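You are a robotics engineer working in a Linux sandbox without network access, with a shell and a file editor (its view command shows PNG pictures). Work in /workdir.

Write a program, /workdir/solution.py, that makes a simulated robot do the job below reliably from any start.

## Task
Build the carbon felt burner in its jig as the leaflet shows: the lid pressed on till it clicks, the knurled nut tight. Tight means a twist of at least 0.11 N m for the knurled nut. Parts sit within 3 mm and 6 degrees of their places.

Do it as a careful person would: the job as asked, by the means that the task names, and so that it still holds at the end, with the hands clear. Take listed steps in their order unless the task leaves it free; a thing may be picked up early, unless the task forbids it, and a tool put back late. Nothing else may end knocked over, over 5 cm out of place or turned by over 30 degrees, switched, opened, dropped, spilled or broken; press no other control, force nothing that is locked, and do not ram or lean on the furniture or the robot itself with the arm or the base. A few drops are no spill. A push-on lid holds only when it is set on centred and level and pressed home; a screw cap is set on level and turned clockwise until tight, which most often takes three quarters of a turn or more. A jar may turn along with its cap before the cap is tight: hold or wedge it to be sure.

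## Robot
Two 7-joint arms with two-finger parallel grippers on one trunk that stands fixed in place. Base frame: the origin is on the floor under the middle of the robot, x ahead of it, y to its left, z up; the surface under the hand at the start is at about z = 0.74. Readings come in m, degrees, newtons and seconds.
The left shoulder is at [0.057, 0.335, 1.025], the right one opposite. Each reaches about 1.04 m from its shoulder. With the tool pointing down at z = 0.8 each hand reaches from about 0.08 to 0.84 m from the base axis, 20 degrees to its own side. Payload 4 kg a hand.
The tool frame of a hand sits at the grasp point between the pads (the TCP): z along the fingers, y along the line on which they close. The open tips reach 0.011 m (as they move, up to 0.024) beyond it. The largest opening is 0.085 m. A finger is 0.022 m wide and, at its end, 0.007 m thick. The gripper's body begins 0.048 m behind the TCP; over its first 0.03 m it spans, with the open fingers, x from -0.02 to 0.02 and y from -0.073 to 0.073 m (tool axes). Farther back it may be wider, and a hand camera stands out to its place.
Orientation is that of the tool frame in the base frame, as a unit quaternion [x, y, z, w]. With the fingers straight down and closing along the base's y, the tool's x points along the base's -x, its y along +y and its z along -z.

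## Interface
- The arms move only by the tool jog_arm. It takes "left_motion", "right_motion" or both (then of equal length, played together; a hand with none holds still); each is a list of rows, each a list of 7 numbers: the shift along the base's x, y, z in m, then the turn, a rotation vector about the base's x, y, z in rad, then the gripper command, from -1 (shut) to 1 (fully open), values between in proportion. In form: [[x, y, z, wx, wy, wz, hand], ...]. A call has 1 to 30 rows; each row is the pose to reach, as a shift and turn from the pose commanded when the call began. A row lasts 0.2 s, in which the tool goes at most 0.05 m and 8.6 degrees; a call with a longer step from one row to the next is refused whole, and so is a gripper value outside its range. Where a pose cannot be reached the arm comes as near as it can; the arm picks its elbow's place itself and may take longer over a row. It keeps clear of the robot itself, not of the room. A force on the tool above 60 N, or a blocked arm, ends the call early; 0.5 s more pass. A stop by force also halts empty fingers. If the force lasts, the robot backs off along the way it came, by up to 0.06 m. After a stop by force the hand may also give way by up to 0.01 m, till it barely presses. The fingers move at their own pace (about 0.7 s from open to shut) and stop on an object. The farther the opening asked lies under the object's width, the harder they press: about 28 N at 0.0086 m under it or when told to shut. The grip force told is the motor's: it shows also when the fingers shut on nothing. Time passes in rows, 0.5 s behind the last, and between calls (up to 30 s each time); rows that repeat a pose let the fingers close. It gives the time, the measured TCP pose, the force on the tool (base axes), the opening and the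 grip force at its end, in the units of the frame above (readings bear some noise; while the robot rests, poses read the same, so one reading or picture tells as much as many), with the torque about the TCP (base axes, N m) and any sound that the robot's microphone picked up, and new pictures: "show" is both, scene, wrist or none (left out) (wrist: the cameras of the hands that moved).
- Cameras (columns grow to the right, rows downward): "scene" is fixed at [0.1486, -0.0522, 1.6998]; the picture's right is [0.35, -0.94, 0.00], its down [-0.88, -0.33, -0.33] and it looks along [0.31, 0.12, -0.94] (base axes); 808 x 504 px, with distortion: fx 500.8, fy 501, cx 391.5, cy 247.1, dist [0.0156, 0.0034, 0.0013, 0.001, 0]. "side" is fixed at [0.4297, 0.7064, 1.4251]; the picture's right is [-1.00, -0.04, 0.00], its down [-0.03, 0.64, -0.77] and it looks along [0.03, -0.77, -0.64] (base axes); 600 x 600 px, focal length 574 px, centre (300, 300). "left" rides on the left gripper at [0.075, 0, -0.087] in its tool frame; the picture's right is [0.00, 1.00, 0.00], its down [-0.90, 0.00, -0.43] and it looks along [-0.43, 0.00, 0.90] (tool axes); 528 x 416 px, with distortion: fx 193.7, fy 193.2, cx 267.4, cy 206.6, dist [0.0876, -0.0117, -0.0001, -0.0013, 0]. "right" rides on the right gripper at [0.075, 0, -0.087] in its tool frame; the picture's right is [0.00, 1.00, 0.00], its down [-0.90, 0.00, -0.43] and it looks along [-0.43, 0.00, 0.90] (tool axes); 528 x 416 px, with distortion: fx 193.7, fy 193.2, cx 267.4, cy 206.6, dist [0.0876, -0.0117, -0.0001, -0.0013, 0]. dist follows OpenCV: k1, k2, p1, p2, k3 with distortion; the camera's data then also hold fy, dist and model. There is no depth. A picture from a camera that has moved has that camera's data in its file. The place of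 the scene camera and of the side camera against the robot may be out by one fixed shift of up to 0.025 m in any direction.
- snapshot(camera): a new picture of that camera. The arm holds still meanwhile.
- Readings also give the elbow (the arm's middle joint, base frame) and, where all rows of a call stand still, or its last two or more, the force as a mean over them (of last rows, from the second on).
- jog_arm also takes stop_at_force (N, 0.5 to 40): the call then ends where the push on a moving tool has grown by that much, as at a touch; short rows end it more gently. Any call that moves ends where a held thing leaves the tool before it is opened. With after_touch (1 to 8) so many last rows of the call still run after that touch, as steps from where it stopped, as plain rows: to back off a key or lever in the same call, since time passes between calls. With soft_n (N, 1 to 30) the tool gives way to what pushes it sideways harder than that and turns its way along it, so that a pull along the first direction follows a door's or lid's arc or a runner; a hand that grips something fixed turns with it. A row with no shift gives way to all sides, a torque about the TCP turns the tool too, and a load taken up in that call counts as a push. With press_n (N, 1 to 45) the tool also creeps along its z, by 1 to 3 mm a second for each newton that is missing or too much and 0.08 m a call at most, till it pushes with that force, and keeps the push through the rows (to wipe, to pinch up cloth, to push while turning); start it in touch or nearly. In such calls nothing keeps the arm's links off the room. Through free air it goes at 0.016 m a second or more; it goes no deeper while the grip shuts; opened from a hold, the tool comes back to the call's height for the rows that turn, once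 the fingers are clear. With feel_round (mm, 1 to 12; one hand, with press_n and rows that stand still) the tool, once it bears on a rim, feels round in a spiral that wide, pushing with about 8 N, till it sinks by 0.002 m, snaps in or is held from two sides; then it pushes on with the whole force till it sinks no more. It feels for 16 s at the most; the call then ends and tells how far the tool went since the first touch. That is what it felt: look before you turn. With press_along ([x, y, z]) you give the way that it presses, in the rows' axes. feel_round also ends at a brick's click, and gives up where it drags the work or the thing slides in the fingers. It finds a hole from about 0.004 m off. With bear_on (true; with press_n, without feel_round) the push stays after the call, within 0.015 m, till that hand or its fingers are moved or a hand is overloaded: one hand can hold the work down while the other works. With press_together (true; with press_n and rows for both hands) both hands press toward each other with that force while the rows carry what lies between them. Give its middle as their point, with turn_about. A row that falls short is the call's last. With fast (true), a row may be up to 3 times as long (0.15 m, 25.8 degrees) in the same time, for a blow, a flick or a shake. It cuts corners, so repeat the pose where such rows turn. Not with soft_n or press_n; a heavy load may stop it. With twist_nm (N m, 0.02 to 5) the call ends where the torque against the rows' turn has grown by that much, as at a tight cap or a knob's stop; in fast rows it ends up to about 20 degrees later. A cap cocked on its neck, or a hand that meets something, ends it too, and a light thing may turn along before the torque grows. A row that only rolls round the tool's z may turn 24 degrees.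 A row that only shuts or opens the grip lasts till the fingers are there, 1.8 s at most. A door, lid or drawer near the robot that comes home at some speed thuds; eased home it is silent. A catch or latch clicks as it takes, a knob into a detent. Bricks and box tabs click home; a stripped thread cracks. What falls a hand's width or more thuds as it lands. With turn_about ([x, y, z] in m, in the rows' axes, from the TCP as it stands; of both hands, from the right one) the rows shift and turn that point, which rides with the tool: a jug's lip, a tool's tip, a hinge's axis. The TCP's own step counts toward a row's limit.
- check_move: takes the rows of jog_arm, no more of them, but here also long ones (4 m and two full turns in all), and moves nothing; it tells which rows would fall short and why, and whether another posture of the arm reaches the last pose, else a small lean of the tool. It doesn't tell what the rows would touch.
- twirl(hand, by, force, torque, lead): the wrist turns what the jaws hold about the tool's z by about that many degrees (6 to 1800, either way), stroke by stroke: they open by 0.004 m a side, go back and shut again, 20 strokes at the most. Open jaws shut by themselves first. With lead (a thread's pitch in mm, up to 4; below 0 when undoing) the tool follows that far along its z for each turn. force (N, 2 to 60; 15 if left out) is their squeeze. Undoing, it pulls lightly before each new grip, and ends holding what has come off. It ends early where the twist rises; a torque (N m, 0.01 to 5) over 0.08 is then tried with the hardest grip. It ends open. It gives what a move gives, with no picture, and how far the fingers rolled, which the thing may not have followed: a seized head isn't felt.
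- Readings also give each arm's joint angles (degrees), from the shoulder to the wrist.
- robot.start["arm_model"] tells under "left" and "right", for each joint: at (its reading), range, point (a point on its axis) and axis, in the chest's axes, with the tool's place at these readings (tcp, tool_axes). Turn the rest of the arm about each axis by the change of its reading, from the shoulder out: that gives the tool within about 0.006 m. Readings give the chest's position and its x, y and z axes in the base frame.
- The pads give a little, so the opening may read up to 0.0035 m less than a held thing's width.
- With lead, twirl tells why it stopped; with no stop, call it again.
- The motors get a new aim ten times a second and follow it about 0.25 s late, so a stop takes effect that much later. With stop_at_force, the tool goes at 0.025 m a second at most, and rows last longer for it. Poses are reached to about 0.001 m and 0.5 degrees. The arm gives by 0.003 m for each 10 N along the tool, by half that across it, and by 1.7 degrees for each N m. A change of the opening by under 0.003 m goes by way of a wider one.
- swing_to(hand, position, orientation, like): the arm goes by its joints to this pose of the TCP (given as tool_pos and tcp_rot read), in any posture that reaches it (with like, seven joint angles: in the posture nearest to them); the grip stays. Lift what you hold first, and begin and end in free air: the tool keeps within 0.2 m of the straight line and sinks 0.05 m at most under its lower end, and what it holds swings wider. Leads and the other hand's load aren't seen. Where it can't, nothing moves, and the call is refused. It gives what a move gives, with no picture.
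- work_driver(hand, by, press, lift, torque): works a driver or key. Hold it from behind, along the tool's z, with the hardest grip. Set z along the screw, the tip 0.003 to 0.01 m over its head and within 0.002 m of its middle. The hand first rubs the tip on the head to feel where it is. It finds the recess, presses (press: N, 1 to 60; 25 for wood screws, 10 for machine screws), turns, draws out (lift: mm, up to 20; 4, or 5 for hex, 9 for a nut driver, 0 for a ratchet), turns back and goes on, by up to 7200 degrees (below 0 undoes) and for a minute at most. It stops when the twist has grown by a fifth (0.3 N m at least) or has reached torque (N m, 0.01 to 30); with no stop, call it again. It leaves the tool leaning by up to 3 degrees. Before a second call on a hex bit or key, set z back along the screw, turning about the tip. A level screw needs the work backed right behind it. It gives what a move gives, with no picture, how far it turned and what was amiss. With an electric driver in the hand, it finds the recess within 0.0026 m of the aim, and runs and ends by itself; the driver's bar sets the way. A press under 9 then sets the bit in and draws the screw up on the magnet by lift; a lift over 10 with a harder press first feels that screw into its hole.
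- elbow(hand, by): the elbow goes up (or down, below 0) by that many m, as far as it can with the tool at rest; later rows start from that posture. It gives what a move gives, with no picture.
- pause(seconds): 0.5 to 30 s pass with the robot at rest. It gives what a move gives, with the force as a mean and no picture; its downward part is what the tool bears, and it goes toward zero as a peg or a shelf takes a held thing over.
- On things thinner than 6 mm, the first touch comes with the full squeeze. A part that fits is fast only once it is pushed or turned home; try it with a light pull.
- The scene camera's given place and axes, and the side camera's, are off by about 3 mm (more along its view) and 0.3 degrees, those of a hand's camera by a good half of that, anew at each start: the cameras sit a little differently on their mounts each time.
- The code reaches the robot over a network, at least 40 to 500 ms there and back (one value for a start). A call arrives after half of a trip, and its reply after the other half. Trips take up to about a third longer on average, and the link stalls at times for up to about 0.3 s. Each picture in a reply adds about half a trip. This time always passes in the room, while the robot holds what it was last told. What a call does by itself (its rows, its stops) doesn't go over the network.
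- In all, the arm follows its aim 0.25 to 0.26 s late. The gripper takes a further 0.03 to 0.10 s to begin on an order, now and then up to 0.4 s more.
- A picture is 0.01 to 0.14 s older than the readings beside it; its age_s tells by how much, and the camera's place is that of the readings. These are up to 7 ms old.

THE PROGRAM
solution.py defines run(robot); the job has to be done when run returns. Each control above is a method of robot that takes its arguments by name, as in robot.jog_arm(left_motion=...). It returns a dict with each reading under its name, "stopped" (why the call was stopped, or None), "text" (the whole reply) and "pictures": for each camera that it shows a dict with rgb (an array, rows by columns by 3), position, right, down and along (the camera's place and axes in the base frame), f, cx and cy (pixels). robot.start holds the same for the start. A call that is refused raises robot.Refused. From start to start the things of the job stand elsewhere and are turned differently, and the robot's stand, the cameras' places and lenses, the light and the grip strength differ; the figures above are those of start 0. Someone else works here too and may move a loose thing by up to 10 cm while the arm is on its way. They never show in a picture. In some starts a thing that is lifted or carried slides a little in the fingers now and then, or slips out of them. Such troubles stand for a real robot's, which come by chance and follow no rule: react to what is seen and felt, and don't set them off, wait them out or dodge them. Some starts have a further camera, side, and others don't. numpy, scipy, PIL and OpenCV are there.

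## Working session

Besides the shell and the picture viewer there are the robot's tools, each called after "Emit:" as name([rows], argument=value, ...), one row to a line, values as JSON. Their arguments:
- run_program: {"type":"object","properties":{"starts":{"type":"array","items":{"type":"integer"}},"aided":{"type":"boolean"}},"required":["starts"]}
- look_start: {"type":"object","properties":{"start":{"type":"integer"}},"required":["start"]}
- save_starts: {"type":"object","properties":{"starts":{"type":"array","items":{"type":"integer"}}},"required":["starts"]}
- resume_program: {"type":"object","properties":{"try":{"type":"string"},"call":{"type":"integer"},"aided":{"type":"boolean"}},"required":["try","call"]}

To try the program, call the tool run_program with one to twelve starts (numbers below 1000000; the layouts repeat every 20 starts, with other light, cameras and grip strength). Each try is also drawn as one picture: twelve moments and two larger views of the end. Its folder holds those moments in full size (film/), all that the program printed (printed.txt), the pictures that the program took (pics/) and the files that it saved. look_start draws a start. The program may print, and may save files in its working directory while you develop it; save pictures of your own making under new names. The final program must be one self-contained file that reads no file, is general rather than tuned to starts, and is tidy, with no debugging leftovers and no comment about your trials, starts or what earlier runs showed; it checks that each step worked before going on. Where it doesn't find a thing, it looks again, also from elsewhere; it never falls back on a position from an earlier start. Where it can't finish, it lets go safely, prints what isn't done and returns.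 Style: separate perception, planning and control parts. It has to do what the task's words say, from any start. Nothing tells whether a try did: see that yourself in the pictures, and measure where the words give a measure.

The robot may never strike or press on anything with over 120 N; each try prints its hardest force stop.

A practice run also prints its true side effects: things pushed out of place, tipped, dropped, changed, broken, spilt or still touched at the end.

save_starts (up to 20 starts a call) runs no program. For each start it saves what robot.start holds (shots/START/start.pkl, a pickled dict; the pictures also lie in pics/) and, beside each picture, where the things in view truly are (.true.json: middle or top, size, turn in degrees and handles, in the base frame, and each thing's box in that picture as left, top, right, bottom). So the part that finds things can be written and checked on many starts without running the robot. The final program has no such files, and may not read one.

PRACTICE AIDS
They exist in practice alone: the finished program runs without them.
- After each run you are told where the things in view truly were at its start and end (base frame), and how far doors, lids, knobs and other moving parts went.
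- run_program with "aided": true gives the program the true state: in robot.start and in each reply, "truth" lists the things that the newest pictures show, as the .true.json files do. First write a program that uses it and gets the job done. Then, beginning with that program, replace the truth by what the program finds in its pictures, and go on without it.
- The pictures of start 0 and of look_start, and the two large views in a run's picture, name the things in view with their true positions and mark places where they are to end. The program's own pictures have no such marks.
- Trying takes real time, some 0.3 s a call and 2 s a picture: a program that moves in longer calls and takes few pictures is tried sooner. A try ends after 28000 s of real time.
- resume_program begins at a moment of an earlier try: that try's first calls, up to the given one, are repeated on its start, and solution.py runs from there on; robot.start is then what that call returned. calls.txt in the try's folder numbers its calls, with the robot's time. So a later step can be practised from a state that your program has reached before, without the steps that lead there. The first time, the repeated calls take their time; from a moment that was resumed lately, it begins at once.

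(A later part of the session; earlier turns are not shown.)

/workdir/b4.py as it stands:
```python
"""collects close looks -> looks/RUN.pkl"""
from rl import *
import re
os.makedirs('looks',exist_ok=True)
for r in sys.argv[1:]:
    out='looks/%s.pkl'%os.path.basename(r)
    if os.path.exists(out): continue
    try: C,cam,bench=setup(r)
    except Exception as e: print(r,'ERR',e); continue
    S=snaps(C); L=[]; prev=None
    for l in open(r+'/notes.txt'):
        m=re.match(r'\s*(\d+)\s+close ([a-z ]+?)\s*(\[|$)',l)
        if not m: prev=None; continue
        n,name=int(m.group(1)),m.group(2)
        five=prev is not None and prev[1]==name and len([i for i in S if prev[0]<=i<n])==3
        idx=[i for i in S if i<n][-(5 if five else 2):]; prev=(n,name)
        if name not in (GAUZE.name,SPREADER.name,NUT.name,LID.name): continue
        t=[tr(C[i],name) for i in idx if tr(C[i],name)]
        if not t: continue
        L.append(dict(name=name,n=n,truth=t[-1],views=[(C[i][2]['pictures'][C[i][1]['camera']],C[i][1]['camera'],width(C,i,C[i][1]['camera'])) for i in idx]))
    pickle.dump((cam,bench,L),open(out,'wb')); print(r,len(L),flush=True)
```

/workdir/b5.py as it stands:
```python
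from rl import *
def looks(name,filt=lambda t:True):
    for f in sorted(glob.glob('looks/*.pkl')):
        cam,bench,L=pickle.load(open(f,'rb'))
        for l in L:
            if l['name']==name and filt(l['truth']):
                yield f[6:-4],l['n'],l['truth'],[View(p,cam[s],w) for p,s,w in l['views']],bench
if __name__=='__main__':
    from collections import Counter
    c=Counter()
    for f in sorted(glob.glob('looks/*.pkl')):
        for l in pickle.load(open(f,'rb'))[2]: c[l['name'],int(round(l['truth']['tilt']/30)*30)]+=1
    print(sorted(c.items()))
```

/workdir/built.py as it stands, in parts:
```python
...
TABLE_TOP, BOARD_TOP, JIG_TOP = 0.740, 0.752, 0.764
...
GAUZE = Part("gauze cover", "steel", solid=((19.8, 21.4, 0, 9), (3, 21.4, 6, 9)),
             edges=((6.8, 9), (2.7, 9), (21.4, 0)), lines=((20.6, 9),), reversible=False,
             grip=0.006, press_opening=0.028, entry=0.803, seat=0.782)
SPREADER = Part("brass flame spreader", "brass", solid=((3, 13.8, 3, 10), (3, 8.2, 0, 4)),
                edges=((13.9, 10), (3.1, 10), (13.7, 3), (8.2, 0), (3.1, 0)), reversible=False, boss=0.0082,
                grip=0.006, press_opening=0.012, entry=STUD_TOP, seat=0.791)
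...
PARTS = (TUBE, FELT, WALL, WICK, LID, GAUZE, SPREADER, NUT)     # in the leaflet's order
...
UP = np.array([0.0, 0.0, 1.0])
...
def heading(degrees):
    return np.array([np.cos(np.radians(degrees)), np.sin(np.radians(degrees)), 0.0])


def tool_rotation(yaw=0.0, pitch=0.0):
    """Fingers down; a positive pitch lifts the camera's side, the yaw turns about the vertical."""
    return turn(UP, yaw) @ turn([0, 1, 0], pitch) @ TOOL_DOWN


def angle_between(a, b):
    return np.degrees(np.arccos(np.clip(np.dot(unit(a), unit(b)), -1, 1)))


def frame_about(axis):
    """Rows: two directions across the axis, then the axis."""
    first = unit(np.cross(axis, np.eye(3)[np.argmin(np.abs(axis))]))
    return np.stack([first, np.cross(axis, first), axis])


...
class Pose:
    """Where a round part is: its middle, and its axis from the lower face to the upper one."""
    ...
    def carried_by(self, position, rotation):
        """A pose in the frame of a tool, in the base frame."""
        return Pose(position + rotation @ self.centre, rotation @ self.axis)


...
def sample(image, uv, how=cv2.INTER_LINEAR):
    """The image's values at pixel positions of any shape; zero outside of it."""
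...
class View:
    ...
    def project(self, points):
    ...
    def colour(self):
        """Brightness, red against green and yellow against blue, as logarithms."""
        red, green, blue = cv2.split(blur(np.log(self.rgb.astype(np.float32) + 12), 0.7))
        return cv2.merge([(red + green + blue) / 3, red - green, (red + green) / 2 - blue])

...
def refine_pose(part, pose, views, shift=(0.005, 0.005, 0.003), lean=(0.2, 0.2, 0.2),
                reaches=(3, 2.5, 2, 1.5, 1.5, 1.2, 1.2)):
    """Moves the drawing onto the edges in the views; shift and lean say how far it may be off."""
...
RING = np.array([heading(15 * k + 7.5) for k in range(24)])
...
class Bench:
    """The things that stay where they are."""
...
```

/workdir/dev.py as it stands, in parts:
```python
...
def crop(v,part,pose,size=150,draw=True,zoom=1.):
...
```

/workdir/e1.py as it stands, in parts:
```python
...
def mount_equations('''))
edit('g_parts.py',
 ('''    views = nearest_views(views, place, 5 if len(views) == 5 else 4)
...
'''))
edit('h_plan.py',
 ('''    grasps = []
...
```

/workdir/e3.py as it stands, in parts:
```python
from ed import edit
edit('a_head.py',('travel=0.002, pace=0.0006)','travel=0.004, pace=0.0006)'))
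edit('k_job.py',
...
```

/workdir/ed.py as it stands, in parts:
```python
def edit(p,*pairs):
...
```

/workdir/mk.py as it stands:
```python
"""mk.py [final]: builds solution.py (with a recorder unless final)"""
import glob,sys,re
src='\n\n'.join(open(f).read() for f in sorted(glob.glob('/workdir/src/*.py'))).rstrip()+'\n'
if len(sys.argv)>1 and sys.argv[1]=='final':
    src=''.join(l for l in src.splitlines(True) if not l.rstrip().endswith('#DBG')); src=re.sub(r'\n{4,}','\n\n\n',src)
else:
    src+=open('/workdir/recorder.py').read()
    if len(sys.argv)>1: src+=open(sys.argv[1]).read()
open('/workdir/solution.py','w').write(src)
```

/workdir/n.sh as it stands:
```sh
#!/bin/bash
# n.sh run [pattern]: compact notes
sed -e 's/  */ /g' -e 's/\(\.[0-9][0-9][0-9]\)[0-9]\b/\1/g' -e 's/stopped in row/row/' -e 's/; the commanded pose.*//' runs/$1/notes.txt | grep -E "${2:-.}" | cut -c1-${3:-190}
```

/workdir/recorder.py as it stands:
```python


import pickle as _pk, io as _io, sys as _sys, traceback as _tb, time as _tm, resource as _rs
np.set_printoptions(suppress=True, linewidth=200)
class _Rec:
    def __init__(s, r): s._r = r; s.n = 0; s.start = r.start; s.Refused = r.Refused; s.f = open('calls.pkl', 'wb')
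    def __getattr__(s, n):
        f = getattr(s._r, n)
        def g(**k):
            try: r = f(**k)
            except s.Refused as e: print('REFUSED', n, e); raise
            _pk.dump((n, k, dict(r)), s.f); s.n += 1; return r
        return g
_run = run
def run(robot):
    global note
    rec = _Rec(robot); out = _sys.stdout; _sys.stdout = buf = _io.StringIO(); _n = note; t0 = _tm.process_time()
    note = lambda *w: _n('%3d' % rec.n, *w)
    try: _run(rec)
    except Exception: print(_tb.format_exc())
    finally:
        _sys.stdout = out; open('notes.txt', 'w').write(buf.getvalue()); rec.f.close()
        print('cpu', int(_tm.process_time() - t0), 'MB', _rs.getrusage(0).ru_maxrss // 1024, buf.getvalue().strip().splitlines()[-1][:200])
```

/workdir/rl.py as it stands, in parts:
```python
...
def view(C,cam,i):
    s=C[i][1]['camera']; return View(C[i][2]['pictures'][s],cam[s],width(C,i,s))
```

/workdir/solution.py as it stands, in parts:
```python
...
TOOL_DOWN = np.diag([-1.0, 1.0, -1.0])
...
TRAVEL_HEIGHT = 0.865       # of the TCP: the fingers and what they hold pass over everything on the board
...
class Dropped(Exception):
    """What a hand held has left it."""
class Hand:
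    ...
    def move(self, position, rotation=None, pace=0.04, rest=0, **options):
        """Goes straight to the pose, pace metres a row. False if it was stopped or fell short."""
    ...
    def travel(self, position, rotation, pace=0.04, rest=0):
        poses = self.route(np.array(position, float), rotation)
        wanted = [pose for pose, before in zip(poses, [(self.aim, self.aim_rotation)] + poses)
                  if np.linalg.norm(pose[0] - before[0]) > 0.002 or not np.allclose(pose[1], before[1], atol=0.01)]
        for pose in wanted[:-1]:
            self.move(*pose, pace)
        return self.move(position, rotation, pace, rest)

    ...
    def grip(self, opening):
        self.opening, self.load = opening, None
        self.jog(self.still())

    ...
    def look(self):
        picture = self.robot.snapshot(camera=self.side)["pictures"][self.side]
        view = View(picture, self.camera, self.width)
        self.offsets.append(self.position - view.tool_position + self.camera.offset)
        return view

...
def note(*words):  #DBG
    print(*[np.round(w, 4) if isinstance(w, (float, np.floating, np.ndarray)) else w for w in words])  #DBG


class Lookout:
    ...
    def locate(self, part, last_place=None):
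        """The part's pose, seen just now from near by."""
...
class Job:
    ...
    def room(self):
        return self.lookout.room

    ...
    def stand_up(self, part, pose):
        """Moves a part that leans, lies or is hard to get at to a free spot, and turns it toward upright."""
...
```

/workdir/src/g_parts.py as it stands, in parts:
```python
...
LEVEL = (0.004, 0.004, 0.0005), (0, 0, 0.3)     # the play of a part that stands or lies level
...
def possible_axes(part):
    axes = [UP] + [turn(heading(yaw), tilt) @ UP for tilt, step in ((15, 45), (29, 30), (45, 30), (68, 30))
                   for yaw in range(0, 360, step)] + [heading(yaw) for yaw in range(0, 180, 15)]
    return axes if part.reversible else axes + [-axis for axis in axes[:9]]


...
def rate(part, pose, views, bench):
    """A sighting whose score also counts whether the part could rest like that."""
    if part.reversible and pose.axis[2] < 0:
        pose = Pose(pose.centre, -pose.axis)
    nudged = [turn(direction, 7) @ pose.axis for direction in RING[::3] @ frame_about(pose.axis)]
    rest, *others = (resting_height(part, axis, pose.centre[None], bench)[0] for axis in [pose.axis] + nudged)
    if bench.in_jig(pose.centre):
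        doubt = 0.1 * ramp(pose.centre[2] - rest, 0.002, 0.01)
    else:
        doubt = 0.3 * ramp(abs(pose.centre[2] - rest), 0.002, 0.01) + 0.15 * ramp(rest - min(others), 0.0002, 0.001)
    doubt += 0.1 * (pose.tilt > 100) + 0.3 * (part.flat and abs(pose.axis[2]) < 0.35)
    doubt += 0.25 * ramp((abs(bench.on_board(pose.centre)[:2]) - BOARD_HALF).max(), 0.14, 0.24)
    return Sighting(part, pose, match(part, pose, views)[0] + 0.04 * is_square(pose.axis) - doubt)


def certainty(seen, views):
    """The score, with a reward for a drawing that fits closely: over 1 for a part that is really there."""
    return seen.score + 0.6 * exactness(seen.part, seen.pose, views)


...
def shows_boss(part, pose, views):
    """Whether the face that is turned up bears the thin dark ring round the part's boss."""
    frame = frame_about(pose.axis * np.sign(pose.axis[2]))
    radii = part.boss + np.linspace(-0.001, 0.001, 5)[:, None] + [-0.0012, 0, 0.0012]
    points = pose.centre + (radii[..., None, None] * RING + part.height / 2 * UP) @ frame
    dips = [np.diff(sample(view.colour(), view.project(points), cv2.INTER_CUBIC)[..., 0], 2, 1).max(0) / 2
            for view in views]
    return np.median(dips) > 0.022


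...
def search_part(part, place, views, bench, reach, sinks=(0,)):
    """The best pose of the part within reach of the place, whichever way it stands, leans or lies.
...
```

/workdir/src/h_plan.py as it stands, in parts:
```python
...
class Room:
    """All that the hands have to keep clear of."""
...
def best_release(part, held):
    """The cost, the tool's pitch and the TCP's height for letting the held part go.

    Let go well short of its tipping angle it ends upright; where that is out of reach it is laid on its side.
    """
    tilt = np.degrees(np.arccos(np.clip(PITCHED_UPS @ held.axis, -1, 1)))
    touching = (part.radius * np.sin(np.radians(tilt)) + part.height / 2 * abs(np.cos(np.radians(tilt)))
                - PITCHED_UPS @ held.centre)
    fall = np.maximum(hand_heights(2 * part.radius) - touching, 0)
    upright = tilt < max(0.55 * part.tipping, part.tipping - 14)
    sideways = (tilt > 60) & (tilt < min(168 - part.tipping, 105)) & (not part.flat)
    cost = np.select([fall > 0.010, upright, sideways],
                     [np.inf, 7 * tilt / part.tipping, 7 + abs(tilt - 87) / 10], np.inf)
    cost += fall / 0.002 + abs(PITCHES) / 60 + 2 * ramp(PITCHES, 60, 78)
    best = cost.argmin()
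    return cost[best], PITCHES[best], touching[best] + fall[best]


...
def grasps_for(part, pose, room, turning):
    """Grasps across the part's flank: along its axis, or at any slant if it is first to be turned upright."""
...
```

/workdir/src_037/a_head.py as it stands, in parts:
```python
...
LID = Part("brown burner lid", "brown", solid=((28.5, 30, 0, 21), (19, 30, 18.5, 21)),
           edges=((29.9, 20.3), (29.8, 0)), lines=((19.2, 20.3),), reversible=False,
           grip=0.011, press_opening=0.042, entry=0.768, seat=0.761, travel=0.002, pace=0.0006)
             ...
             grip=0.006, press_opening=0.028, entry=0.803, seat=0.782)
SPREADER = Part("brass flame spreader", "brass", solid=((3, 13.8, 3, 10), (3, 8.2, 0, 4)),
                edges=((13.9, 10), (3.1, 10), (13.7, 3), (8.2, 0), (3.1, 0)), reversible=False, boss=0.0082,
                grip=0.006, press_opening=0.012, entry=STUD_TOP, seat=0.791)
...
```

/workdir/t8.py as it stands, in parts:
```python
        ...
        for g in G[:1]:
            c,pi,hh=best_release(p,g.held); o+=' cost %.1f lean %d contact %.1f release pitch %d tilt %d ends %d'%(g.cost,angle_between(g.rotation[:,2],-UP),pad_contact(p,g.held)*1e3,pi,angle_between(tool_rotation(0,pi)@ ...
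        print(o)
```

```bash
cd /workdir && python3 - <<'EOF'
from ed import edit
edit('g_parts.py',("0.3 * (part.flat and abs(pose.axis[2]) < 0.35)","0.15 * (part.flat and abs(pose.axis[2]) < 0.35)"))
edit('h_plan.py',('''    sideways = (tilt > 60) & (tilt < min(168 - part.tipping, 105)) & (not part.flat)
''','''    sideways = (tilt > 60) & (tilt < min(168 - part.tipping, 105))
'''),('''7 + abs(tilt - 87) / 10], np.inf)''','''7 + abs(tilt - (60 if part.flat else 87)) / 10], np.inf)'''))
EOF
timeout 500 python3 b4.py runs/038_start24[238] runs/038_start25[34]; cat > b11.py <<'EOF'
from b5 import *
ims=[]
for run,n,t,views,bench in looks(SPREADER.name,lambda t:t['tilt']>60):
    p=np.array(t['centre']); s=search_part(SPREADER,p,views,bench,0.012)
    o=rate(SPREADER,refine_pose(SPREADER,Pose(s.pose.centre,-s.pose.axis),views,*LEVEL),views,bench)
    part,pose=SPREADER,s.pose
    frame = frame_about(pose.axis * np.sign(pose.axis[2]+1e-9))
    radii = part.boss + np.linspace(-0.001, 0.001, 5)[:, None] + [-0.0012, 0, 0.0012]
    points = pose.centre + (radii[..., None, None] * RING + part.height / 2 * UP) @ frame
    dips = [np.diff(sample(view.colour(), view.project(points), cv2.INTER_CUBIC)[..., 0], 2, 1).max(0) / 2 for view in views]
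    print(run,n,t['tilt'],len(views),s.pose.axis,'score %.2f cert %.2f other %.2f dip %.3f err %.1f'%(s.score,certainty(s,views),certainty(o,views),np.median(dips),1e3*np.linalg.norm(s.pose.centre-p)))
    if n==175: ims=[np.hstack([crop(v,SPREADER,s.pose,size=200,draw=d) for v in views]) for d in (0,1)]
cv2.imwrite('v/spr242.png',np.vstack(ims)[...,::-1])
for part in (GAUZE,SPREADER):
  for ax in (-UP,heading(90)):
    bench.built=list(PARTS[:PARTS.index(part)]); room=Room(bench); pose=Pose(bench.tin+[0,0.12,0]+(BOARD_TOP+(part.height/2 if ax[2] else part.radius))*UP,ax)
    g=min(grasps_for(part,pose,room,True),key=lambda g:g.cost); c,pitch,h=best_release(part,g.held)
    print(part.name,ax,'tool tilt',int(angle_between(g.rotation[:,2],-UP)),'cost %.1f'%g.cost,'pitch',pitch,'tilt at release',int(g.held.carried_by(0,tool_rotation(0,pitch)).tilt))
EOF
python3 b11.py
```

```text
runs/038_start242 14
runs/038_start243 16
runs/038_start248 16
runs/038_start253 18
runs/038_start254 16
037_start236 418 180 2 [ 0. -0. -1.] score 1.18 cert 1.55 other 1.64 dip 0.058 err 0.9
038_start242 101 180 2 [ 0.  0. -1.] score 1.17 cert 1.53 other 1.68 dip 0.033 err 0.9
038_start242 113 180 5 [ 0. -0. -1.] score 1.22 cert 1.59 other 1.74 dip 0.055 err 1.1
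038_start242 122 180 5 [-0. -0. -1.] score 1.23 cert 1.60 other 1.76 dip 0.060 err 1.1
038_start242 134 180 5 [ 0. -0. -1.] score 1.22 cert 1.58 other 1.72 dip 0.053 err 1.1
038_start242 163 90 2 [ 0.01  1.   -0.  ] score 0.94 cert 1.20 other 0.82 dip 0.033 err 2.4
038_start242 175 90 5 [-0.01  1.    0.  ] score 0.90 cert 1.16 other 0.80 dip 0.012 err 2.5
038_start242 189 90 2 [ 0.01  1.   -0.  ] score 0.94 cert 1.19 other 0.72 dip 0.041 err 2.5
038_start242 201 90 5 [-0.01  1.    0.  ] score 0.92 cert 1.15 other 0.79 dip 0.015 err 2.6
038_start242 231 90 2 [-0.  1. -0.] score 0.93 cert 1.19 other 0.73 dip 0.023 err 2.5
038_start242 243 90 5 [-0.02  1.    0.  ] score 0.90 cert 1.17 other 0.76 dip 0.013 err 2.5
038_start242 277 90 2 [-0.  1. -0.] score 0.94 cert 1.21 other 0.77 dip 0.033 err 2.5
038_start242 289 90 5 [-0.02  1.    0.  ] score 0.90 cert 1.16 other 0.77 dip 0.014 err 2.5
038_start243 103 180 2 [ 0. -0. -1.] score 1.20 cert 1.59 other 1.70 dip 0.058 err 0.8
038_start243 115 180 5 [ 0. -0. -1.] score 1.24 cert 1.63 other 1.73 dip 0.091 err 0.8
038_start243 124 180 5 [ 0.  0. -1.] score 1.27 cert 1.66 other 1.77 dip 0.144 err 0.8
038_start243 136 180 5 [ 0.  0. -1.] score 1.25 cert 1.62 other 1.73 dip 0.113 err 0.7
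038_start248 100 180 2 [ 0. -0. -1.] score 1.23 cert 1.64 other 1.69 dip 0.067 err 0.7
038_start248 112 180 5 [ 0. -0. -1.] score 1.26 cert 1.65 other 1.72 dip 0.110 err 0.6
038_start248 121 180 5 [ 0.  0. -1.] score 1.29 cert 1.68 other 1.77 dip 0.168 err 0.5
038_start248 133 180 5 [ 0.  0. -1.] score 1.26 cert 1.64 other 1.72 dip 0.125 err 0.6
038_start253 101 180 2 [ 0.  0. -1.] score 1.19 cert 1.57 other 1.71 dip 0.045 err 0.3
038_start253 113 180 5 [-0.  0. -1.] score 1.22 cert 1.60 other 1.76 dip 0.056 err 0.5
038_start253 122 180 5 [-0.  0. -1.] score 1.25 cert 1.62 other 1.80 dip 0.076 err 0.5
038_start253 134 180 5 [ 0. -0. -1.] score 1.24 cert 1.61 other 1.75 dip 0.074 err 0.5
038_start253 193 180 2 [ 0.  0. -1.] score 1.20 cert 1.58 other 1.71 dip 0.049 err 0.4
038_start253 205 180 5 [ 0. -0. -1.] score 1.22 cert 1.59 other 1.75 dip 0.069 err 0.5
038_start253 263 180 2 [ 0.  0. -1.] score 1.20 cert 1.58 other 1.72 dip 0.048 err 0.3
038_start253 275 180 5 [ 0. -0. -1.] score 1.23 cert 1.59 other 1.75 dip 0.068 err 0.3
038_start253 334 180 2 [ 0. -0. -1.] score 1.19 cert 1.56 other 1.72 dip 0.046 err 0.7
038_start253 346 180 5 [ 0. -0. -1.] score 1.22 cert 1.59 other 1.76 dip 0.064 err 0.4
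038_start253 360 180 2 [ 0.  0. -1.] score 1.20 cert 1.57 other 1.71 dip 0.051 err 0.3
038_start253 372 180 5 [ 0.  0. -1.] score 1.22 cert 1.60 other 1.75 dip 0.063 err 0.5
038_start253 402 180 2 [ 0.  0. -1.] score 1.22 cert 1.58 other 1.74 dip 0.050 err 0.4
038_start253 414 180 5 [-0.  0. -1.] score 1.23 cert 1.62 other 1.77 dip 0.067 err 0.3
038_start253 448 180 2 [ 0. -0. -1.] score 1.20 cert 1.56 other 1.68 dip 0.052 err 0.7
038_start253 460 180 5 [ 0. -0. -1.] score 1.23 cert 1.61 other 1.74 dip 0.057 err 0.6
038_start254 100 180 2 [ 0. -0. -1.] score 1.22 cert 1.61 other 1.71 dip 0.052 err 0.4
038_start254 112 180 5 [-0.  0. -1.] score 1.24 cert 1.62 other 1.77 dip 0.072 err 0.7
038_start254 121 180 5 [-0.  0. -1.] score 1.24 cert 1.61 other 1.79 dip 0.073 err 0.8
038_start254 133 180 5 [-0.  0. -1.] score 1.24 cert 1.61 other 1.74 dip 0.057 err 0.7
gauze cover [-0. -0. -1.] tool tilt 54 cost 11.3 pitch 63 tilt at release 63
gauze cover [0. 1. 0.] tool tilt 17 cost 2.9 pitch 57 tilt at release 15
brass flame spreader [-0. -0. -1.] tool tilt 54 cost 15.8 pitch 66 tilt at release 59
brass flame spreader [0. 1. 0.] tool tilt 24 cost 3.8 pitch 60 tilt at release 5
```

View /workdir/v/spr242.png

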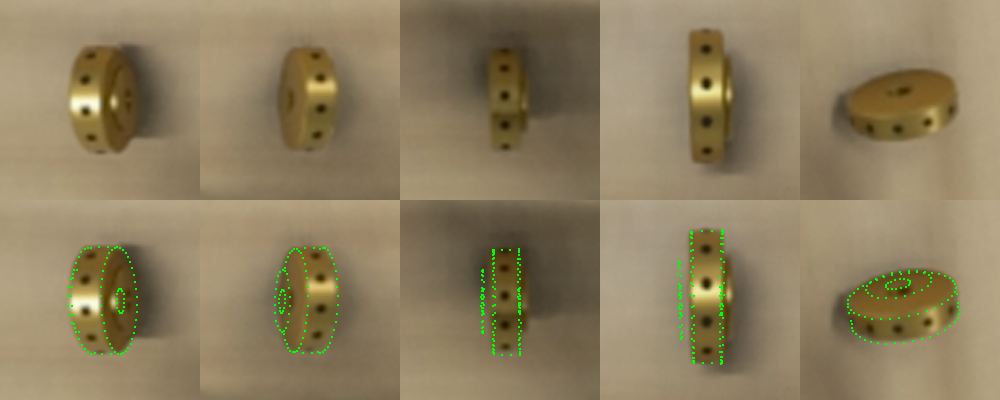

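```bash
cd /workdir && python3 - <<'EOF'
from ed import edit
edit('a_head.py',('''solid=((3, 13.8, 3, 10), (3, 8.2, 0, 4)),''','''solid=((3, 13.8, 2, 10), (3, 8.2, 0, 3)),'''),('(13.7, 3), (8.2, 0)','(13.7, 2), (8.2, 0)'))
edit('g_parts.py',("[-axis for axis in axes[:9]]","[-axis for axis in axes[:9] + axes[-12:]]"),("np.median(dips) > 0.022","np.median(dips) > 0.015"))
EOF
cat > b12.py <<'EOF'
from b5 import *
from collections import defaultdict
for part in (SPREADER,LID,GAUZE):
  R=defaultdict(list)
  for run,n,t,views,bench in looks(part.name,lambda t:part is SPREADER or t['tilt']>5):
    p=np.array(t['centre']); s=search_part(part,p,views,bench,0.012)
    if s is None: continue
    R[int(round(t['tilt']/30)*30)].append((abs(s.pose.tilt-t['tilt']),s.score,certainty(s,views),1e3*np.linalg.norm(s.pose.centre-p)))
  for k,v in sorted(R.items()):
    v=np.array(v); print(part.name,k,len(v),'tilt err max %.0f'%v[:,0].max(),'score min %.2f med %.2f'%(v[:,1].min(),np.median(v[:,1])),'cert min %.2f'%v[:,2].min(),'err med %.1f max %.1f'%(np.median(v[:,3]),v[:,3].max()),flush=True)
bench=Bench(np.array([0.445,0,0.]),0.,np.array([0.475,0,0.]))
for part in (GAUZE,SPREADER):
  for ax in (-UP,heading(90)):
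    bench.built=list(PARTS[:PARTS.index(part)]); room=Room(bench); pose=Pose(bench.tin+[0,0.12,0]+(BOARD_TOP+(part.height/2 if ax[2] else part.radius))*UP,ax)
    g=min(grasps_for(part,pose,room,True),key=lambda g:g.cost); c,pitch,h=best_release(part,g.held)
    print(part.name,ax,'tool tilt',int(angle_between(g.rotation[:,2],-UP)),'cost %.1f'%g.cost,'pitch',pitch,'tilt at release',int(g.held.carried_by(0,tool_rotation(0,pitch)).tilt))
EOF
timeout 570 python3 b12.py
```

```text
brass flame spreader 0 60 tilt err max 0 score min 1.34 med 1.39 cert min 1.69 err med 0.8 max 1.4
brass flame spreader 30 6 tilt err max 1 score min 1.24 med 1.26 cert min 1.60 err med 1.2 max 1.7
brass flame spreader 90 8 tilt err max 0 score min 0.96 med 1.00 cert min 1.25 err med 1.0 max 1.1
brass flame spreader 180 33 tilt err max 0 score min 1.17 med 1.22 cert min 1.52 err med 1.0 max 1.6
brown burner lid 0 14 tilt err max 2 score min 1.25 med 1.37 cert min 1.63 err med 0.6 max 0.9
brown burner lid 30 4 tilt err max 1 score min 1.32 med 1.35 cert min 1.72 err med 1.0 max 1.1
brown burner lid 90 4 tilt err max 0 score min 1.26 med 1.31 cert min 1.61 err med 0.9 max 1.0
gauze cover 30 18 tilt err max 1 score min 0.80 med 0.99 cert min 1.20 err med 0.6 max 1.0
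gauze cover 180 10 tilt err max 2 score min 1.12 med 1.19 cert min 1.45 err med 0.6 max 0.7
gauze cover [-0. -0. -1.] tool tilt 54 cost 11.3 pitch 63 tilt at release 63
gauze cover [0. 1. 0.] tool tilt 17 cost 2.9 pitch 57 tilt at release 15
brass flame spreader [-0. -0. -1.] tool tilt 54 cost 15.7 pitch 69 tilt at release 57
brass flame spreader [0. 1. 0.] tool tilt 17 cost 3.6 pitch 60 tilt at release 12
```

```bash
cd /workdir && cat > x_stress.py <<'EOF'

_carry = Job.carry; _build_in = Job.build_in; _done = set()
def _rng(job, part, k): return np.random.default_rng([int(abs(job.bench.board[0]) * 1e7), PARTS.index(part), k])
def _truth(hand, part):
    hand.look(); return [(t['centre'], t['tilt']) for t in hand.reply.get('truth') or [] if t['name'] == part.name]
def _faulty(self, hand, part, grasp):
    rng = _rng(self, part, 0)
    if part in _done or rng.random() > RATE[PARTS.index(part)]: return _carry(self, hand, part, grasp)
    _done.add(part)
    start, end = np.r_[hand.aim[:2], TRAVEL_HEIGHT], self.bench.tin + TRAVEL_HEIGHT * UP
    u = rng.random()
    hand.move(hand.aim + 0.02 * UP, pace=0.006)
    if u < 0.3: hand.move(np.r_[start[:2], rng.uniform(hand.aim[2], TRAVEL_HEIGHT)], pace=0.025)
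    else: hand.travel(end + (start - end) * (rng.random() if u < 0.85 else 0.05 * rng.random()), TOOL_DOWN, pace=0.025)
    w = hand.opening; hand.grip(grasp.opening); hand.grip(w)
    note('INJECT', part.name, hand.position - self.bench.tin, _truth(hand, part))
    raise Dropped(hand.position)
def _tipping(self, part):
    if part is SPREADER and _rng(self, part, 1).random() < TIP:
        try:
            pose = self.lookout.locate(part)
            if pose.tilt < 1:
                self.stand_up(part, Pose(pose.centre, -pose.axis)); _done.add(part)
                note('TIPPED', [_truth(h, part) for h in self.hands.values() if not h.parked])
        except Dropped: self.room.loose.pop(part, None)
    _build_in(self, part)
Job.carry = _faulty; Job.build_in = _tipping
RATE = (0.6, 0.3, 0.4, 0.3, 0.4, 0.5, 0.6, 0.7); TIP = 0.5
EOF
python3 mk.py x_stress.py && python3 -c "import ast;ast.parse(open('solution.py').read())"
```

```text
(no output)
```

Emit:
run_program(starts=[260,261,262,263,265,268,269,272,273,274], aided=true)

```text
start 260: the program ran to its end; ended at 922 s after 506 calls; force stops 0; side effects: none; picture: runs/039_start260/film.png
truly, at the start (base frame, m): brass core tube middle [0.488, 0.154, 0.768], turned 40.0 degrees; carbon felt coil middle [0.326, 0.175, 0.764], turned 50.0 degrees; drilled inner wall middle [0.44, 0.116, 0.764], turned 150.0 degrees; white wick ring middle [0.543, 0.227, 0.758], turned -2.0 degrees; gauze cover middle [0.347, -0.107, 0.756], turned -115.0 degrees; brass flame spreader middle [0.586, 0.044, 0.749], turned -20.0 degrees; brown burner lid middle [0.593, -0.023, 0.758], turned -10.0 degrees; knurled nut middle [0.585, -0.126, 0.75], turned 106.0 degrees; burner tin middle [0.475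, 0.0, 0.78], turned -90.0 degrees; felt burner project board middle [0.445, 0.0, 0.752], turned -90.0 degrees; red lead middle [0.584, 0.46, 0.743]; red plug middle [0.702, 0.43, 0.746], turned -90.0 degrees; felt burner leaflet middle [0.793, 0.076, 0.873], turned -106.0 degrees; red plug middle [0.702, 0.49, 0.746], turned -90.0 degrees
truly, at the end (base frame, m): brass core tube middle [0.476, 0.001, 0.772], turned 123.0 degrees; carbon felt coil middle [0.475, 0.001, 0.768], turned 45.0 degrees; drilled inner wall middle [0.476, 0.001, 0.768], turned 149.0 degrees; white wick ring middle [0.476, 0.001, 0.767], turned -94.0 degrees; gauze cover middle [0.449, -0.033, 0.776], turned 38.0 degrees; brass flame spreader middle [0.586, 0.044, 0.749], turned -21.0 degrees; brown burner lid middle [0.475, 0.0, 0.771], turned -9.0 degrees; knurled nut middle [0.585, -0.126, 0.75], turned 107.0 degrees; red lead middle [0.584, 0.46, 0.743]
cpu 265 MB 289 Stopped: the gauze cover was not found anywhere that the fingers can get it. Not built in: gauze cover, brass flame spreader, knurled nut

start 261: the program ran to its end; ended at 1297 s after 622 calls; force stops 0; side effects: none; picture: runs/039_start261/film.png
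truly, at the start (base frame, m): brass core tube middle [0.39, -0.065, 0.768], turned -31.0 degrees; carbon felt coil middle [0.604, 0.18, 0.752], turned 104.0 degrees; drilled inner wall middle [0.345, 0.054, 0.752], turned 86.0 degrees; white wick ring middle [0.637, 0.037, 0.759], turned 103.0 degrees; gauze cover middle [0.458, 0.168, 0.753], turned -41.0 degrees; brass flame spreader middle [0.588, -0.133, 0.757], turned -40.0 degrees; brown burner lid middle [0.41, -0.134, 0.762], turned -157.0 degrees; knurled nut middle [0.641, -0.066, 0.75], turned 98.0 degrees; burner tin middle [0.525, -0.05, 0.78], turned -90.0 degrees; felt burner project board middle [0.495, -0.05, 0.752], turned -90.0 degrees; red lead middle [0.634, 0.41, 0.743]; felt burner leaflet middle [0.834, -0.047, 0.873], turned -82.0 degrees; red plug middle [0.752, 0.38, 0.746], turned -90.0 degrees
truly, at the end (base frame, m): brass core tube middle [0.525, -0.049, 0.772], turned -63.0 degrees; carbon felt coil middle [0.526, -0.05, 0.768], turned 102.0 degrees; drilled inner wall middle [0.526, -0.05, 0.768], turned 86.0 degrees; white wick ring middle [0.525, -0.05, 0.767], turned 101.0 degrees; gauze cover middle [0.525, -0.049, 0.787], turned 144.0 degrees; brass flame spreader middle [0.525, -0.049, 0.796], turned 36.0 degrees; brown burner lid middle [0.525, -0.05, 0.771], turned -157.0 degrees; knurled nut middle [0.525, -0.05, 0.807], turned 6.0 degrees; red lead middle [0.634, 0.41, 0.743]
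cpu 153 MB 296 619   BUILT knurled nut [ 0.5251 -0.0501  0.    ] 1289.4

start 262: the program ran to its end; ended at 1344 s after 655 calls; force stops 0; side effects: none; picture: runs/039_start262/film.png
truly, at the start (base frame, m): brass core tube middle [0.614, 0.124, 0.756], turned -51.0 degrees; carbon felt coil middle [0.518, 0.156, 0.764], turned 157.0 degrees; drilled inner wall middle [0.299, -0.08, 0.758], turned 126.0 degrees; white wick ring middle [0.51, -0.219, 0.76], turned 98.0 degrees; gauze cover middle [0.616, 0.03, 0.744], turned 95.0 degrees; brass flame spreader middle [0.323, 0.005, 0.757], turned -40.0 degrees; brown burner lid middle [0.552, -0.108, 0.762], turned 30.0 degrees; knurled nut middle [0.323, -0.19, 0.758], turned 21.0 degrees; burner tin middle [0.475, 0.0, 0.78], turned -90.0 degrees; felt burner leaflet middle [0.755, -0.11, 0.873], turned -91.0 degrees; felt burner project board middle [0.445, 0.0, 0.752], turned -90.0 degrees; red lead middle [0.584, 0.46, 0.743]; red plug middle [0.702, 0.43, 0.746], turned -90.0 degrees
truly, at the end (base frame, m): brass core tube middle [0.476, 0.001, 0.772], turned -45.0 degrees; carbon felt coil middle [0.476, 0.0, 0.768], turned 158.0 degrees; drilled inner wall middle [0.476, 0.0, 0.768], turned 121.0 degrees; white wick ring middle [0.476, 0.0, 0.767], turned 169.0 degrees; gauze cover middle [0.476, 0.001, 0.787], turned 99.0 degrees; brass flame spreader middle [0.475, 0.001, 0.796], turned 57.0 degrees; brown burner lid middle [0.475, 0.0, 0.771], turned 28.0 degrees; knurled nut middle [0.475, 0.0, 0.807], turned -3.0 degrees; red lead middle [0.584, 0.46, 0.743]
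cpu 183 MB 293 652   BUILT knurled nut [0.4752 0.0003 0.    ] 1337.2

start 263: the program ran to its end; ended at 1174 s after 637 calls; force stops 0; side effects: none; picture: runs/039_start263/film.png
truly, at the start (base frame, m): brass core tube middle [0.279, 0.217, 0.768], turned -107.0 degrees; carbon felt coil middle [0.512, 0.084, 0.764], turned -175.0 degrees; drilled inner wall middle [0.291, 0.131, 0.764], turned 81.0 degrees; white wick ring middle [0.501, 0.225, 0.763], turned -40.0 degrees; gauze cover middle [0.388, 0.137, 0.756], turned -20.0 degrees; brass flame spreader middle [0.447, -0.142, 0.757], turned 118.0 degrees; brown burner lid middle [0.307, -0.055, 0.762], turned -158.0 degrees; knurled nut middle [0.384, 0.188, 0.758], turned -96.0 degrees; burner tin middle [0.425, 0.05, 0.78], turned -90.0 degrees; felt burner project board middle [0.395, 0.05, 0.752], turned -90.0 degrees; red lead middle [0.534, 0.51, 0.743]; felt burner leaflet middle [0.7, 0.005, 0.873], turned -101.0 degrees; red plug middle [0.652, 0.48, 0.746], turned -90.0 degrees
truly, at the end (base frame, m): brass core tube middle [0.425, 0.05, 0.772], turned -116.0 degrees; carbon felt coil middle [0.426, 0.05, 0.768], turned 23.0 degrees; drilled inner wall middle [0.426, 0.05, 0.768], turned 81.0 degrees; white wick ring middle [0.425, 0.05, 0.767], turned -39.0 degrees; gauze cover middle [0.425, 0.05, 0.787], turned -58.0 degrees; brass flame spreader middle [0.426, 0.05, 0.796], turned 106.0 degrees; brown burner lid middle [0.425, 0.05, 0.771], turned -158.0 degrees; knurled nut middle [0.425, 0.05, 0.807], turned 117.0 degrees; red lead middle [0.534, 0.51, 0.743]
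cpu 106 MB 288 634   BUILT knurled nut [0.4254 0.0498 0.    ] 1165.8

start 265: the program ran to its end; ended at 431 s after 174 calls; force stops 0; side effects: none; picture: runs/039_start265/film.png
truly, at the start (base frame, m): brass core tube middle [0.361, 0.066, 0.768], turned -89.0 degrees; carbon felt coil middle [0.401, 0.056, 0.764], turned 66.0 degrees; drilled inner wall middle [0.571, 0.268, 0.758], turned -154.0 degrees; white wick ring middle [0.452, 0.311, 0.751], turned 44.0 degrees; gauze cover middle [0.379, -0.251, 0.744], turned -137.0 degrees; brass flame spreader middle [0.282, 0.211, 0.745], turned -44.0 degrees; brown burner lid middle [0.608, 0.121, 0.75], turned 27.0 degrees; knurled nut middle [0.322, 0.06, 0.758], turned -156.0 degrees; burner tin middle [0.475, 0.05, 0.78], turned -90.0 degrees; felt burner project board middle [0.445, 0.05, 0.752], turned -90.0 degrees
truly, at the end (base frame, m): brass core tube middle [0.391, 0.062, 0.792], turned -88.0 degrees; carbon felt coil middle [0.401, 0.056, 0.764], turned 66.0 degrees; drilled inner wall middle [0.571, 0.268, 0.758], turned -154.0 degrees; white wick ring middle [0.452, 0.311, 0.751], turned 44.0 degrees; gauze cover middle [0.379, -0.251, 0.744], turned -137.0 degrees; brass flame spreader middle [0.282, 0.211, 0.745], turned -44.0 degrees; brown burner lid middle [0.608, 0.121, 0.75], turned 27.0 degrees; knurled nut middle [0.322, 0.06, 0.758], turned -156.0 degrees; red lead middle [0.584, 0.51, 0.743]
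cpu 204 MB 295 Stopped: the brass core tube was not found anywhere that the fingers can get it. Not built in: brass core tube, carbon felt coil, drilled inner wall, white wick ring, brown burner lid, gauze cover, br

start 268: the program ran to its end; ended at 700 s after 260 calls; force stops 0; side effects: none; picture: runs/039_start268/film.png
truly, at the start (base frame, m): brass core tube middle [0.345, 0.272, 0.756], turned -107.0 degrees; carbon felt coil middle [0.503, -0.017, 0.764], turned 73.0 degrees; drilled inner wall middle [0.331, 0.226, 0.764], turned -49.0 degrees; white wick ring middle [0.421, -0.059, 0.763], turned -112.0 degrees; gauze cover middle [0.39, -0.23, 0.744], turned -8.0 degrees; brass flame spreader middle [0.353, -0.158, 0.757], turned -46.0 degrees; brown burner lid middle [0.52, -0.1, 0.762], turned 158.0 degrees; knurled nut middle [0.562, 0.069, 0.746], turned 28.0 degrees; burner tin middle [0.425, 0.05, 0.78], turned -90.0 degrees; felt burner leaflet middle [0.742, 0.083, 0.873], turned -81.0 degrees; felt burner project board middle [0.395, 0.05, 0.752], turned -90.0 degrees; red lead middle [0.534, 0.51, 0.743]; red plug middle [0.652, 0.48, 0.746], turned -90.0 degrees
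truly, at the end (base frame, m): brass core tube middle [0.425, 0.05, 0.772], turned -97.0 degrees; carbon felt coil middle [0.503, -0.017, 0.764], turned 73.0 degrees; drilled inner wall middle [0.331, 0.226, 0.764], turned -49.0 degrees; white wick ring middle [0.421, -0.059, 0.763], turned -112.0 degrees; gauze cover middle [0.39, -0.23, 0.744], turned -8.0 degrees; brass flame spreader middle [0.353, -0.158, 0.757], turned -46.0 degrees; brown burner lid middle [0.52, -0.1, 0.762], turned 158.0 degrees; knurled nut middle [0.562, 0.069, 0.746], turned 28.0 degrees; red lead middle [0.534, 0.51, 0.743]; red plug middle [0.652, 0.48, 0.746], turned -90.0 degrees
cpu 384 MB 292 Stopped: the brass core tube was not found anywhere that the fingers can get it. Not built in: brass core tube, carbon felt coil, drilled inner wall, white wick ring, brown burner lid, gauze cover, br

start 269: the program ran to its end; ended at 1110 s after 619 calls; force stops 0; side effects: none; picture: runs/039_start269/film.png
truly, at the start (base frame, m): brass core tube middle [0.544, -0.111, 0.746], turned -90.0 degrees; carbon felt coil middle [0.407, -0.138, 0.764], turned -173.0 degrees; drilled inner wall middle [0.243, -0.052, 0.752], turned -97.0 degrees; white wick ring middle [0.515, -0.213, 0.763], turned 24.0 degrees; gauze cover middle [0.434, -0.353, 0.744], turned -53.0 degrees; brass flame spreader middle [0.522, -0.033, 0.757], turned -31.0 degrees; brown burner lid middle [0.459, 0.139, 0.762], turned 179.0 degrees; knurled nut middle [0.293, 0.059, 0.758], turned 60.0 degrees; burner tin middle [0.425, -0.05, 0.78], turned -90.0 degrees; felt burner leaflet middle [0.687, -0.111, 0.873], turned -90.0 degrees; felt burner project board middle [0.395, -0.05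, 0.752], turned -90.0 degrees; red plug middle [0.652, 0.38, 0.746], turned -90.0 degrees; red lead middle [0.534, 0.41, 0.743]; red plug middle [0.652, 0.44, 0.746], turned -90.0 degrees
truly, at the end (base frame, m): brass core tube middle [0.425, -0.049, 0.772], turned 137.0 degrees; carbon felt coil middle [0.426, -0.05, 0.768], turned -25.0 degrees; drilled inner wall middle [0.426, -0.05, 0.768], turned -98.0 degrees; white wick ring middle [0.426, -0.05, 0.767], turned 31.0 degrees; gauze cover middle [0.425, -0.05, 0.787], turned -55.0 degrees; brass flame spreader middle [0.426, -0.05, 0.796], turned -47.0 degrees; brown burner lid middle [0.425, -0.05, 0.771], turned 173.0 degrees; knurled nut middle [0.425, -0.05, 0.807], turned 37.0 degrees; red lead middle [0.534, 0.41, 0.743]; grey lead middle [0.534, 0.55, 0.742]; red plug middle [0.652, 0.38, 0.746], turned -90.0 degrees; red plug middle [0.652, 0.44, 0.746], turned -90.0 degrees
cpu 153 MB 299 616   BUILT knurled nut [ 0.4251 -0.0503  0.    ] 1100.7

start 272: the program ran to its end; ended at 637 s after 260 calls; force stops 0; side effects: none; picture: runs/039_start272/film.png
truly, at the start (base frame, m): brass core tube middle [0.515, 0.1, 0.768], turned -1.0 degrees; carbon felt coil middle [0.605, 0.044, 0.752], turned 162.0 degrees; drilled inner wall middle [0.591, -0.112, 0.758], turned 46.0 degrees; white wick ring middle [0.335, -0.046, 0.763], turned -75.0 degrees; gauze cover middle [0.359, 0.054, 0.756], turned 68.0 degrees; brass flame spreader middle [0.449, 0.083, 0.757], turned -102.0 degrees; brown burner lid middle [0.406, -0.273, 0.75], turned 162.0 degrees; knurled nut middle [0.603, -0.038, 0.746], turned -57.0 degrees; burner tin middle [0.475, 0.0, 0.78], turned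 -90.0 degrees; felt burner project board middle [0.445, 0.0, 0.752], turned -90.0 degrees; felt burner leaflet middle [0.785, -0.065, 0.873], turned -82.0 degrees; red lead middle [0.584, 0.46, 0.743]; red plug middle [0.702, 0.43, 0.746], turned -90.0 degrees
truly, at the end (base frame, m): brass core tube middle [0.475, 0.001, 0.772], turned 29.0 degrees; carbon felt coil middle [0.605, 0.044, 0.752], turned 162.0 degrees; drilled inner wall middle [0.591, -0.112, 0.758], turned 46.0 degrees; white wick ring middle [0.335, -0.046, 0.763], turned -75.0 degrees; gauze cover middle [0.359, 0.054, 0.756], turned 68.0 degrees; brass flame spreader middle [0.449, 0.083, 0.757], turned -102.0 degrees; brown burner lid middle [0.406, -0.273, 0.75], turned 162.0 degrees; knurled nut middle [0.603, -0.038, 0.746], turned -57.0 degrees; red lead middle [0.584, 0.46, 0.743]
cpu 339 MB 289 Stopped: the brass core tube was not found anywhere that the fingers can get it. Not built in: brass core tube, carbon felt coil, drilled inner wall, white wick ring, brown burner lid, gauze cover, br

start 273: the program ran to its end; ended at 698 s after 289 calls; force stops 0; side effects: none; picture: runs/039_start273/film.png
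truly, at the start (base frame, m): brass core tube middle [0.253, 0.019, 0.756], turned 72.0 degrees; carbon felt coil middle [0.267, -0.111, 0.764], turned 99.0 degrees; drilled inner wall middle [0.538, 0.108, 0.759], turned 96.0 degrees; white wick ring middle [0.393, 0.235, 0.751], turned 30.0 degrees; gauze cover middle [0.471, -0.246, 0.744], turned -49.0 degrees; brass flame spreader middle [0.287, 0.126, 0.757], turned -57.0 degrees; brown burner lid middle [0.292, -0.255, 0.75], turned 123.0 degrees; knurled nut middle [0.227, 0.07, 0.746], turned -49.0 degrees; burner tin middle [0.425, 0.0, 0.78], turned -90.0 degrees; felt burner project board middle [0.395, 0.0, 0.752], turned -90.0 degrees; felt burner leaflet middle [0.754, -0.031, 0.873], turned -74.0 degrees; red plug middle [0.652, 0.43, 0.746], turned -90.0 degrees; red lead middle [0.534, 0.46, 0.743]; cork sanding block middle [0.715, -0.57, 0.756], turned -67.0 degrees; tin of stove black middle [0.81, -0.475, 0.755], turned -71.0 degrees; red plug middle [0.652, 0.49, 0.746], turned -90.0 degrees
truly, at the end (base frame, m): brass core tube middle [0.396, -0.02, 0.764], turned 20.0 degrees; carbon felt coil middle [0.267, -0.111, 0.764], turned 99.0 degrees; drilled inner wall middle [0.538, 0.108, 0.759], turned 96.0 degrees; white wick ring middle [0.393, 0.235, 0.751], turned 30.0 degrees; gauze cover middle [0.471, -0.246, 0.744], turned -49.0 degrees; brass flame spreader middle [0.287, 0.126, 0.757], turned -57.0 degrees; brown burner lid middle [0.292, -0.255, 0.75], turned 123.0 degrees; knurled nut middle [0.227, 0.07, 0.746], turned -49.0 degrees; red lead middle [0.534, 0.46, 0.743]; red plug middle [0.652, 0.43, 0.746], turned -90.0 degrees; grey lead middle [0.534, 0.6, 0.742];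 red plug middle [0.652, 0.49, 0.746], turned -90.0 degrees
cpu 389 MB 295 Stopped: the brass core tube was not found anywhere that the fingers can get it. Not built in: brass core tube, carbon felt coil, drilled inner wall, white wick ring, brown burner lid, gauze cover, br

start 274: the program ran to its end; ended at 1065 s after 577 calls; force stops 0; side effects: none; picture: runs/039_start274/film.png
truly, at the start (base frame, m): brass core tube middle [0.594, 0.079, 0.756], turned -66.0 degrees; carbon felt coil middle [0.552, 0.111, 0.764], turned -144.0 degrees; drilled inner wall middle [0.598, 0.167, 0.752], turned -166.0 degrees; white wick ring middle [0.475, 0.352, 0.751], turned -75.0 degrees; gauze cover middle [0.312, -0.061, 0.755], turned 140.0 degrees; brass flame spreader middle [0.353, 0.02, 0.757], turned -23.0 degrees; brown burner lid middle [0.508, -0.148, 0.75], turned -39.0 degrees; knurled nut middle [0.436, -0.052, 0.758], turned -79.0 degrees; burner tin middle [0.475, 0.1, 0.78], turned -90.0 degrees; felt burner project board middle [0.445, 0.1, 0.752], turned -90.0 degrees
truly, at the end (base frame, m): brass core tube middle [0.476, 0.1, 0.772], turned -73.0 degrees; carbon felt coil middle [0.475, 0.1, 0.768], turned -158.0 degrees; drilled inner wall middle [0.476, 0.101, 0.768], turned -173.0 degrees; white wick ring middle [0.475, 0.1, 0.767], turned -135.0 degrees; gauze cover middle [0.476, 0.1, 0.787], turned 136.0 degrees; brass flame spreader middle [0.476, 0.1, 0.796], turned -34.0 degrees; brown burner lid middle [0.475, 0.1, 0.771], turned 28.0 degrees; knurled nut middle [0.475, 0.1, 0.807], turned -93.0 degrees; red lead middle [0.584, 0.56, 0.743]
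cpu 172 MB 289 574   BUILT knurled nut [0.4752 0.0997 0.    ] 1056.2
```

```bash
cd /workdir; for s in 268 272 273 265 260; do echo == $s; ./n.sh 039_start$s 'INJECT|jig|close|grasp|FAIL|search brass core|search gauze' 150 | sed -e 's/np.float64//; s/np.int64//; s/brass core //' | tac | sed '/INJECT/q' | tac | head -14; done
```

```text
== 268
 78 INJECT tube [-0.000 0.001 0.864] [([0.425, 0.05, 0.772], 0)]
 84 search gauze cover [ 0.389 -0.230 0.744] 0 1.15
103 jig tube [0.425 0.05 0.771] [-0. 0. 1.] 0.97 1.32
123 jig tube [0.425 0.05 0.771] [-0. 0. 1.] 0.97 1.32
143 jig tube [0.425 0.05 0.771] [-0. -0. 1.] 0.98 1.33
163 jig tube [0.425 0.050 0.771] [-0. 0. 1.] 0.96 1.31
170 search gauze cover [ 0.389 -0.230 0.744] 0 1.12
189 jig tube [0.425 0.050 0.771] [-0. 0. 1.] 0.98 1.34
209 search gauze cover [ 0.390 -0.230 0.744] 0 1.14
237 search gauze cover [ 0.390 -0.230 0.744] 0 1.27
257 jig tube [0.424 0.05 0.771] [-0. 0. 1.] 0.98 1.33
== 272
 78 INJECT tube [0.000 0.002 0.864] [([0.475, 0.001, 0.772], 0)]
 84 search gauze cover [0.359 0.053 0.756] 0 1.23
103 jig tube [0.474 0.000 0.771] [-0. 0. 1.] 1.01 1.4
123 jig tube [0.474 0.000 0.771] [-0. 0. 1.] 1.0 1.38
143 jig tube [0.474 0.000 0.771] [-0. 0. 1.] 1.01 1.39
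163 jig tube [0.474 0.000 0.771] [-0. 0. 1.] 1.01 1.39
170 search gauze cover [0.358 0.053 0.756] 0 1.22
189 jig tube [0.474 0.000 0.771] [ 0. -0. 1.] 1.01 1.4
209 search gauze cover [0.358 0.053 0.755] 0 1.26
237 search gauze cover [0.358 0.053 0.755] 0 1.17
257 jig tube [0.474 0.000 0.771] [-0. 0. 1.] 1.0 1.38
== 273
 78 INJECT tube [-0.042 0.003 0.865] [([0.382, 0.004, 0.776], 0)]
 84 search gauze cover [ 0.470 -0.245 0.744] 0 1.07
 84 search tube [0.381 0.003 0.779] 0 1.07
 91 close tube [0.381 0.004 0.778] [-0. 0. 1.] 1.03
 93 grasp left yaw 0 tilt 0 cost 0.0 held [0. 0. 0.028] [ 0. 0. -1.] 
 99 closed 0.012 [-0.2 0.3 0.4] 34.7
108 search gauze cover [0.395 0.244 0.744] 180 1.08
127 jig tube [ 0.396 -0.019 0.763] [-0.452 0.862 0.227] 1.0 1.32
147 jig tube [ 0.396 -0.019 0.763] [-0.457 0.862 0.215] 1.0 1.32
167 jig tube [ 0.396 -0.019 0.763] [-0.457 0.860 0.226 ] 1.01 1.33
187 jig tube [ 0.396 -0.019 0.763] [-0.452 0.863 0.224] 1.01 1.33
196 search gauze cover [ 0.471 -0.245 0.744 ] 0 0.98
218 jig tube [ 0.396 -0.019 0.763] [-0.449 0.858 0.245] 1.0 1.31
238 search gauze cover [ 0.471 -0.245 0.744] 0 1.09
== 265
 78 INJECT tube [-0.084 0.012 0.865] [([0.391, 0.062, 0.792], 0)]
 84 search gauze cover [ 0.379 -0.250 0.744] 0 1.04
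103 jig tube [0.483 0.059 0.758] [0.474 0.756 0.449] 0.36 0.62
123 search gauze cover [ 0.379 -0.251 0.743] 0 1.2
151 search gauze cover [ 0.379 -0.251 0.744 ] 0 1.17
171 jig tube [0.479 0.060 0.758] [0.400 0.830 0.387] 0.36 0.61
== 260
375 INJECT gauze cover [-0.003 -0.003 0.864] [([0.449, -0.033, 0.776], 142)]
381 search gauze cover [ 0.448 -0.032 0.776] 38 0.89
403 jig gauze cover [ 0.448 -0.032 0.775] [-0.426 -0.451 0.783] 0.8 1.12
423 jig gauze cover [ 0.449 -0.032 0.775] [-0.424 -0.454 0.783] 0.82 1.14
443 search gauze cover [0.780 0.299 0.761 ] 84 0.65
450 close gauze cover [0.772 0.296 0.761] [ 0.239 0.963 -0.121] 0.68
458 close gauze cover [0.772 0.296 0.761] [0.081 0.995 0.044 ] 0.56
503 jig gauze cover [ 0.449 -0.032 0.775] [-0.424 -0.453 0.784] 0.82 1.14
```

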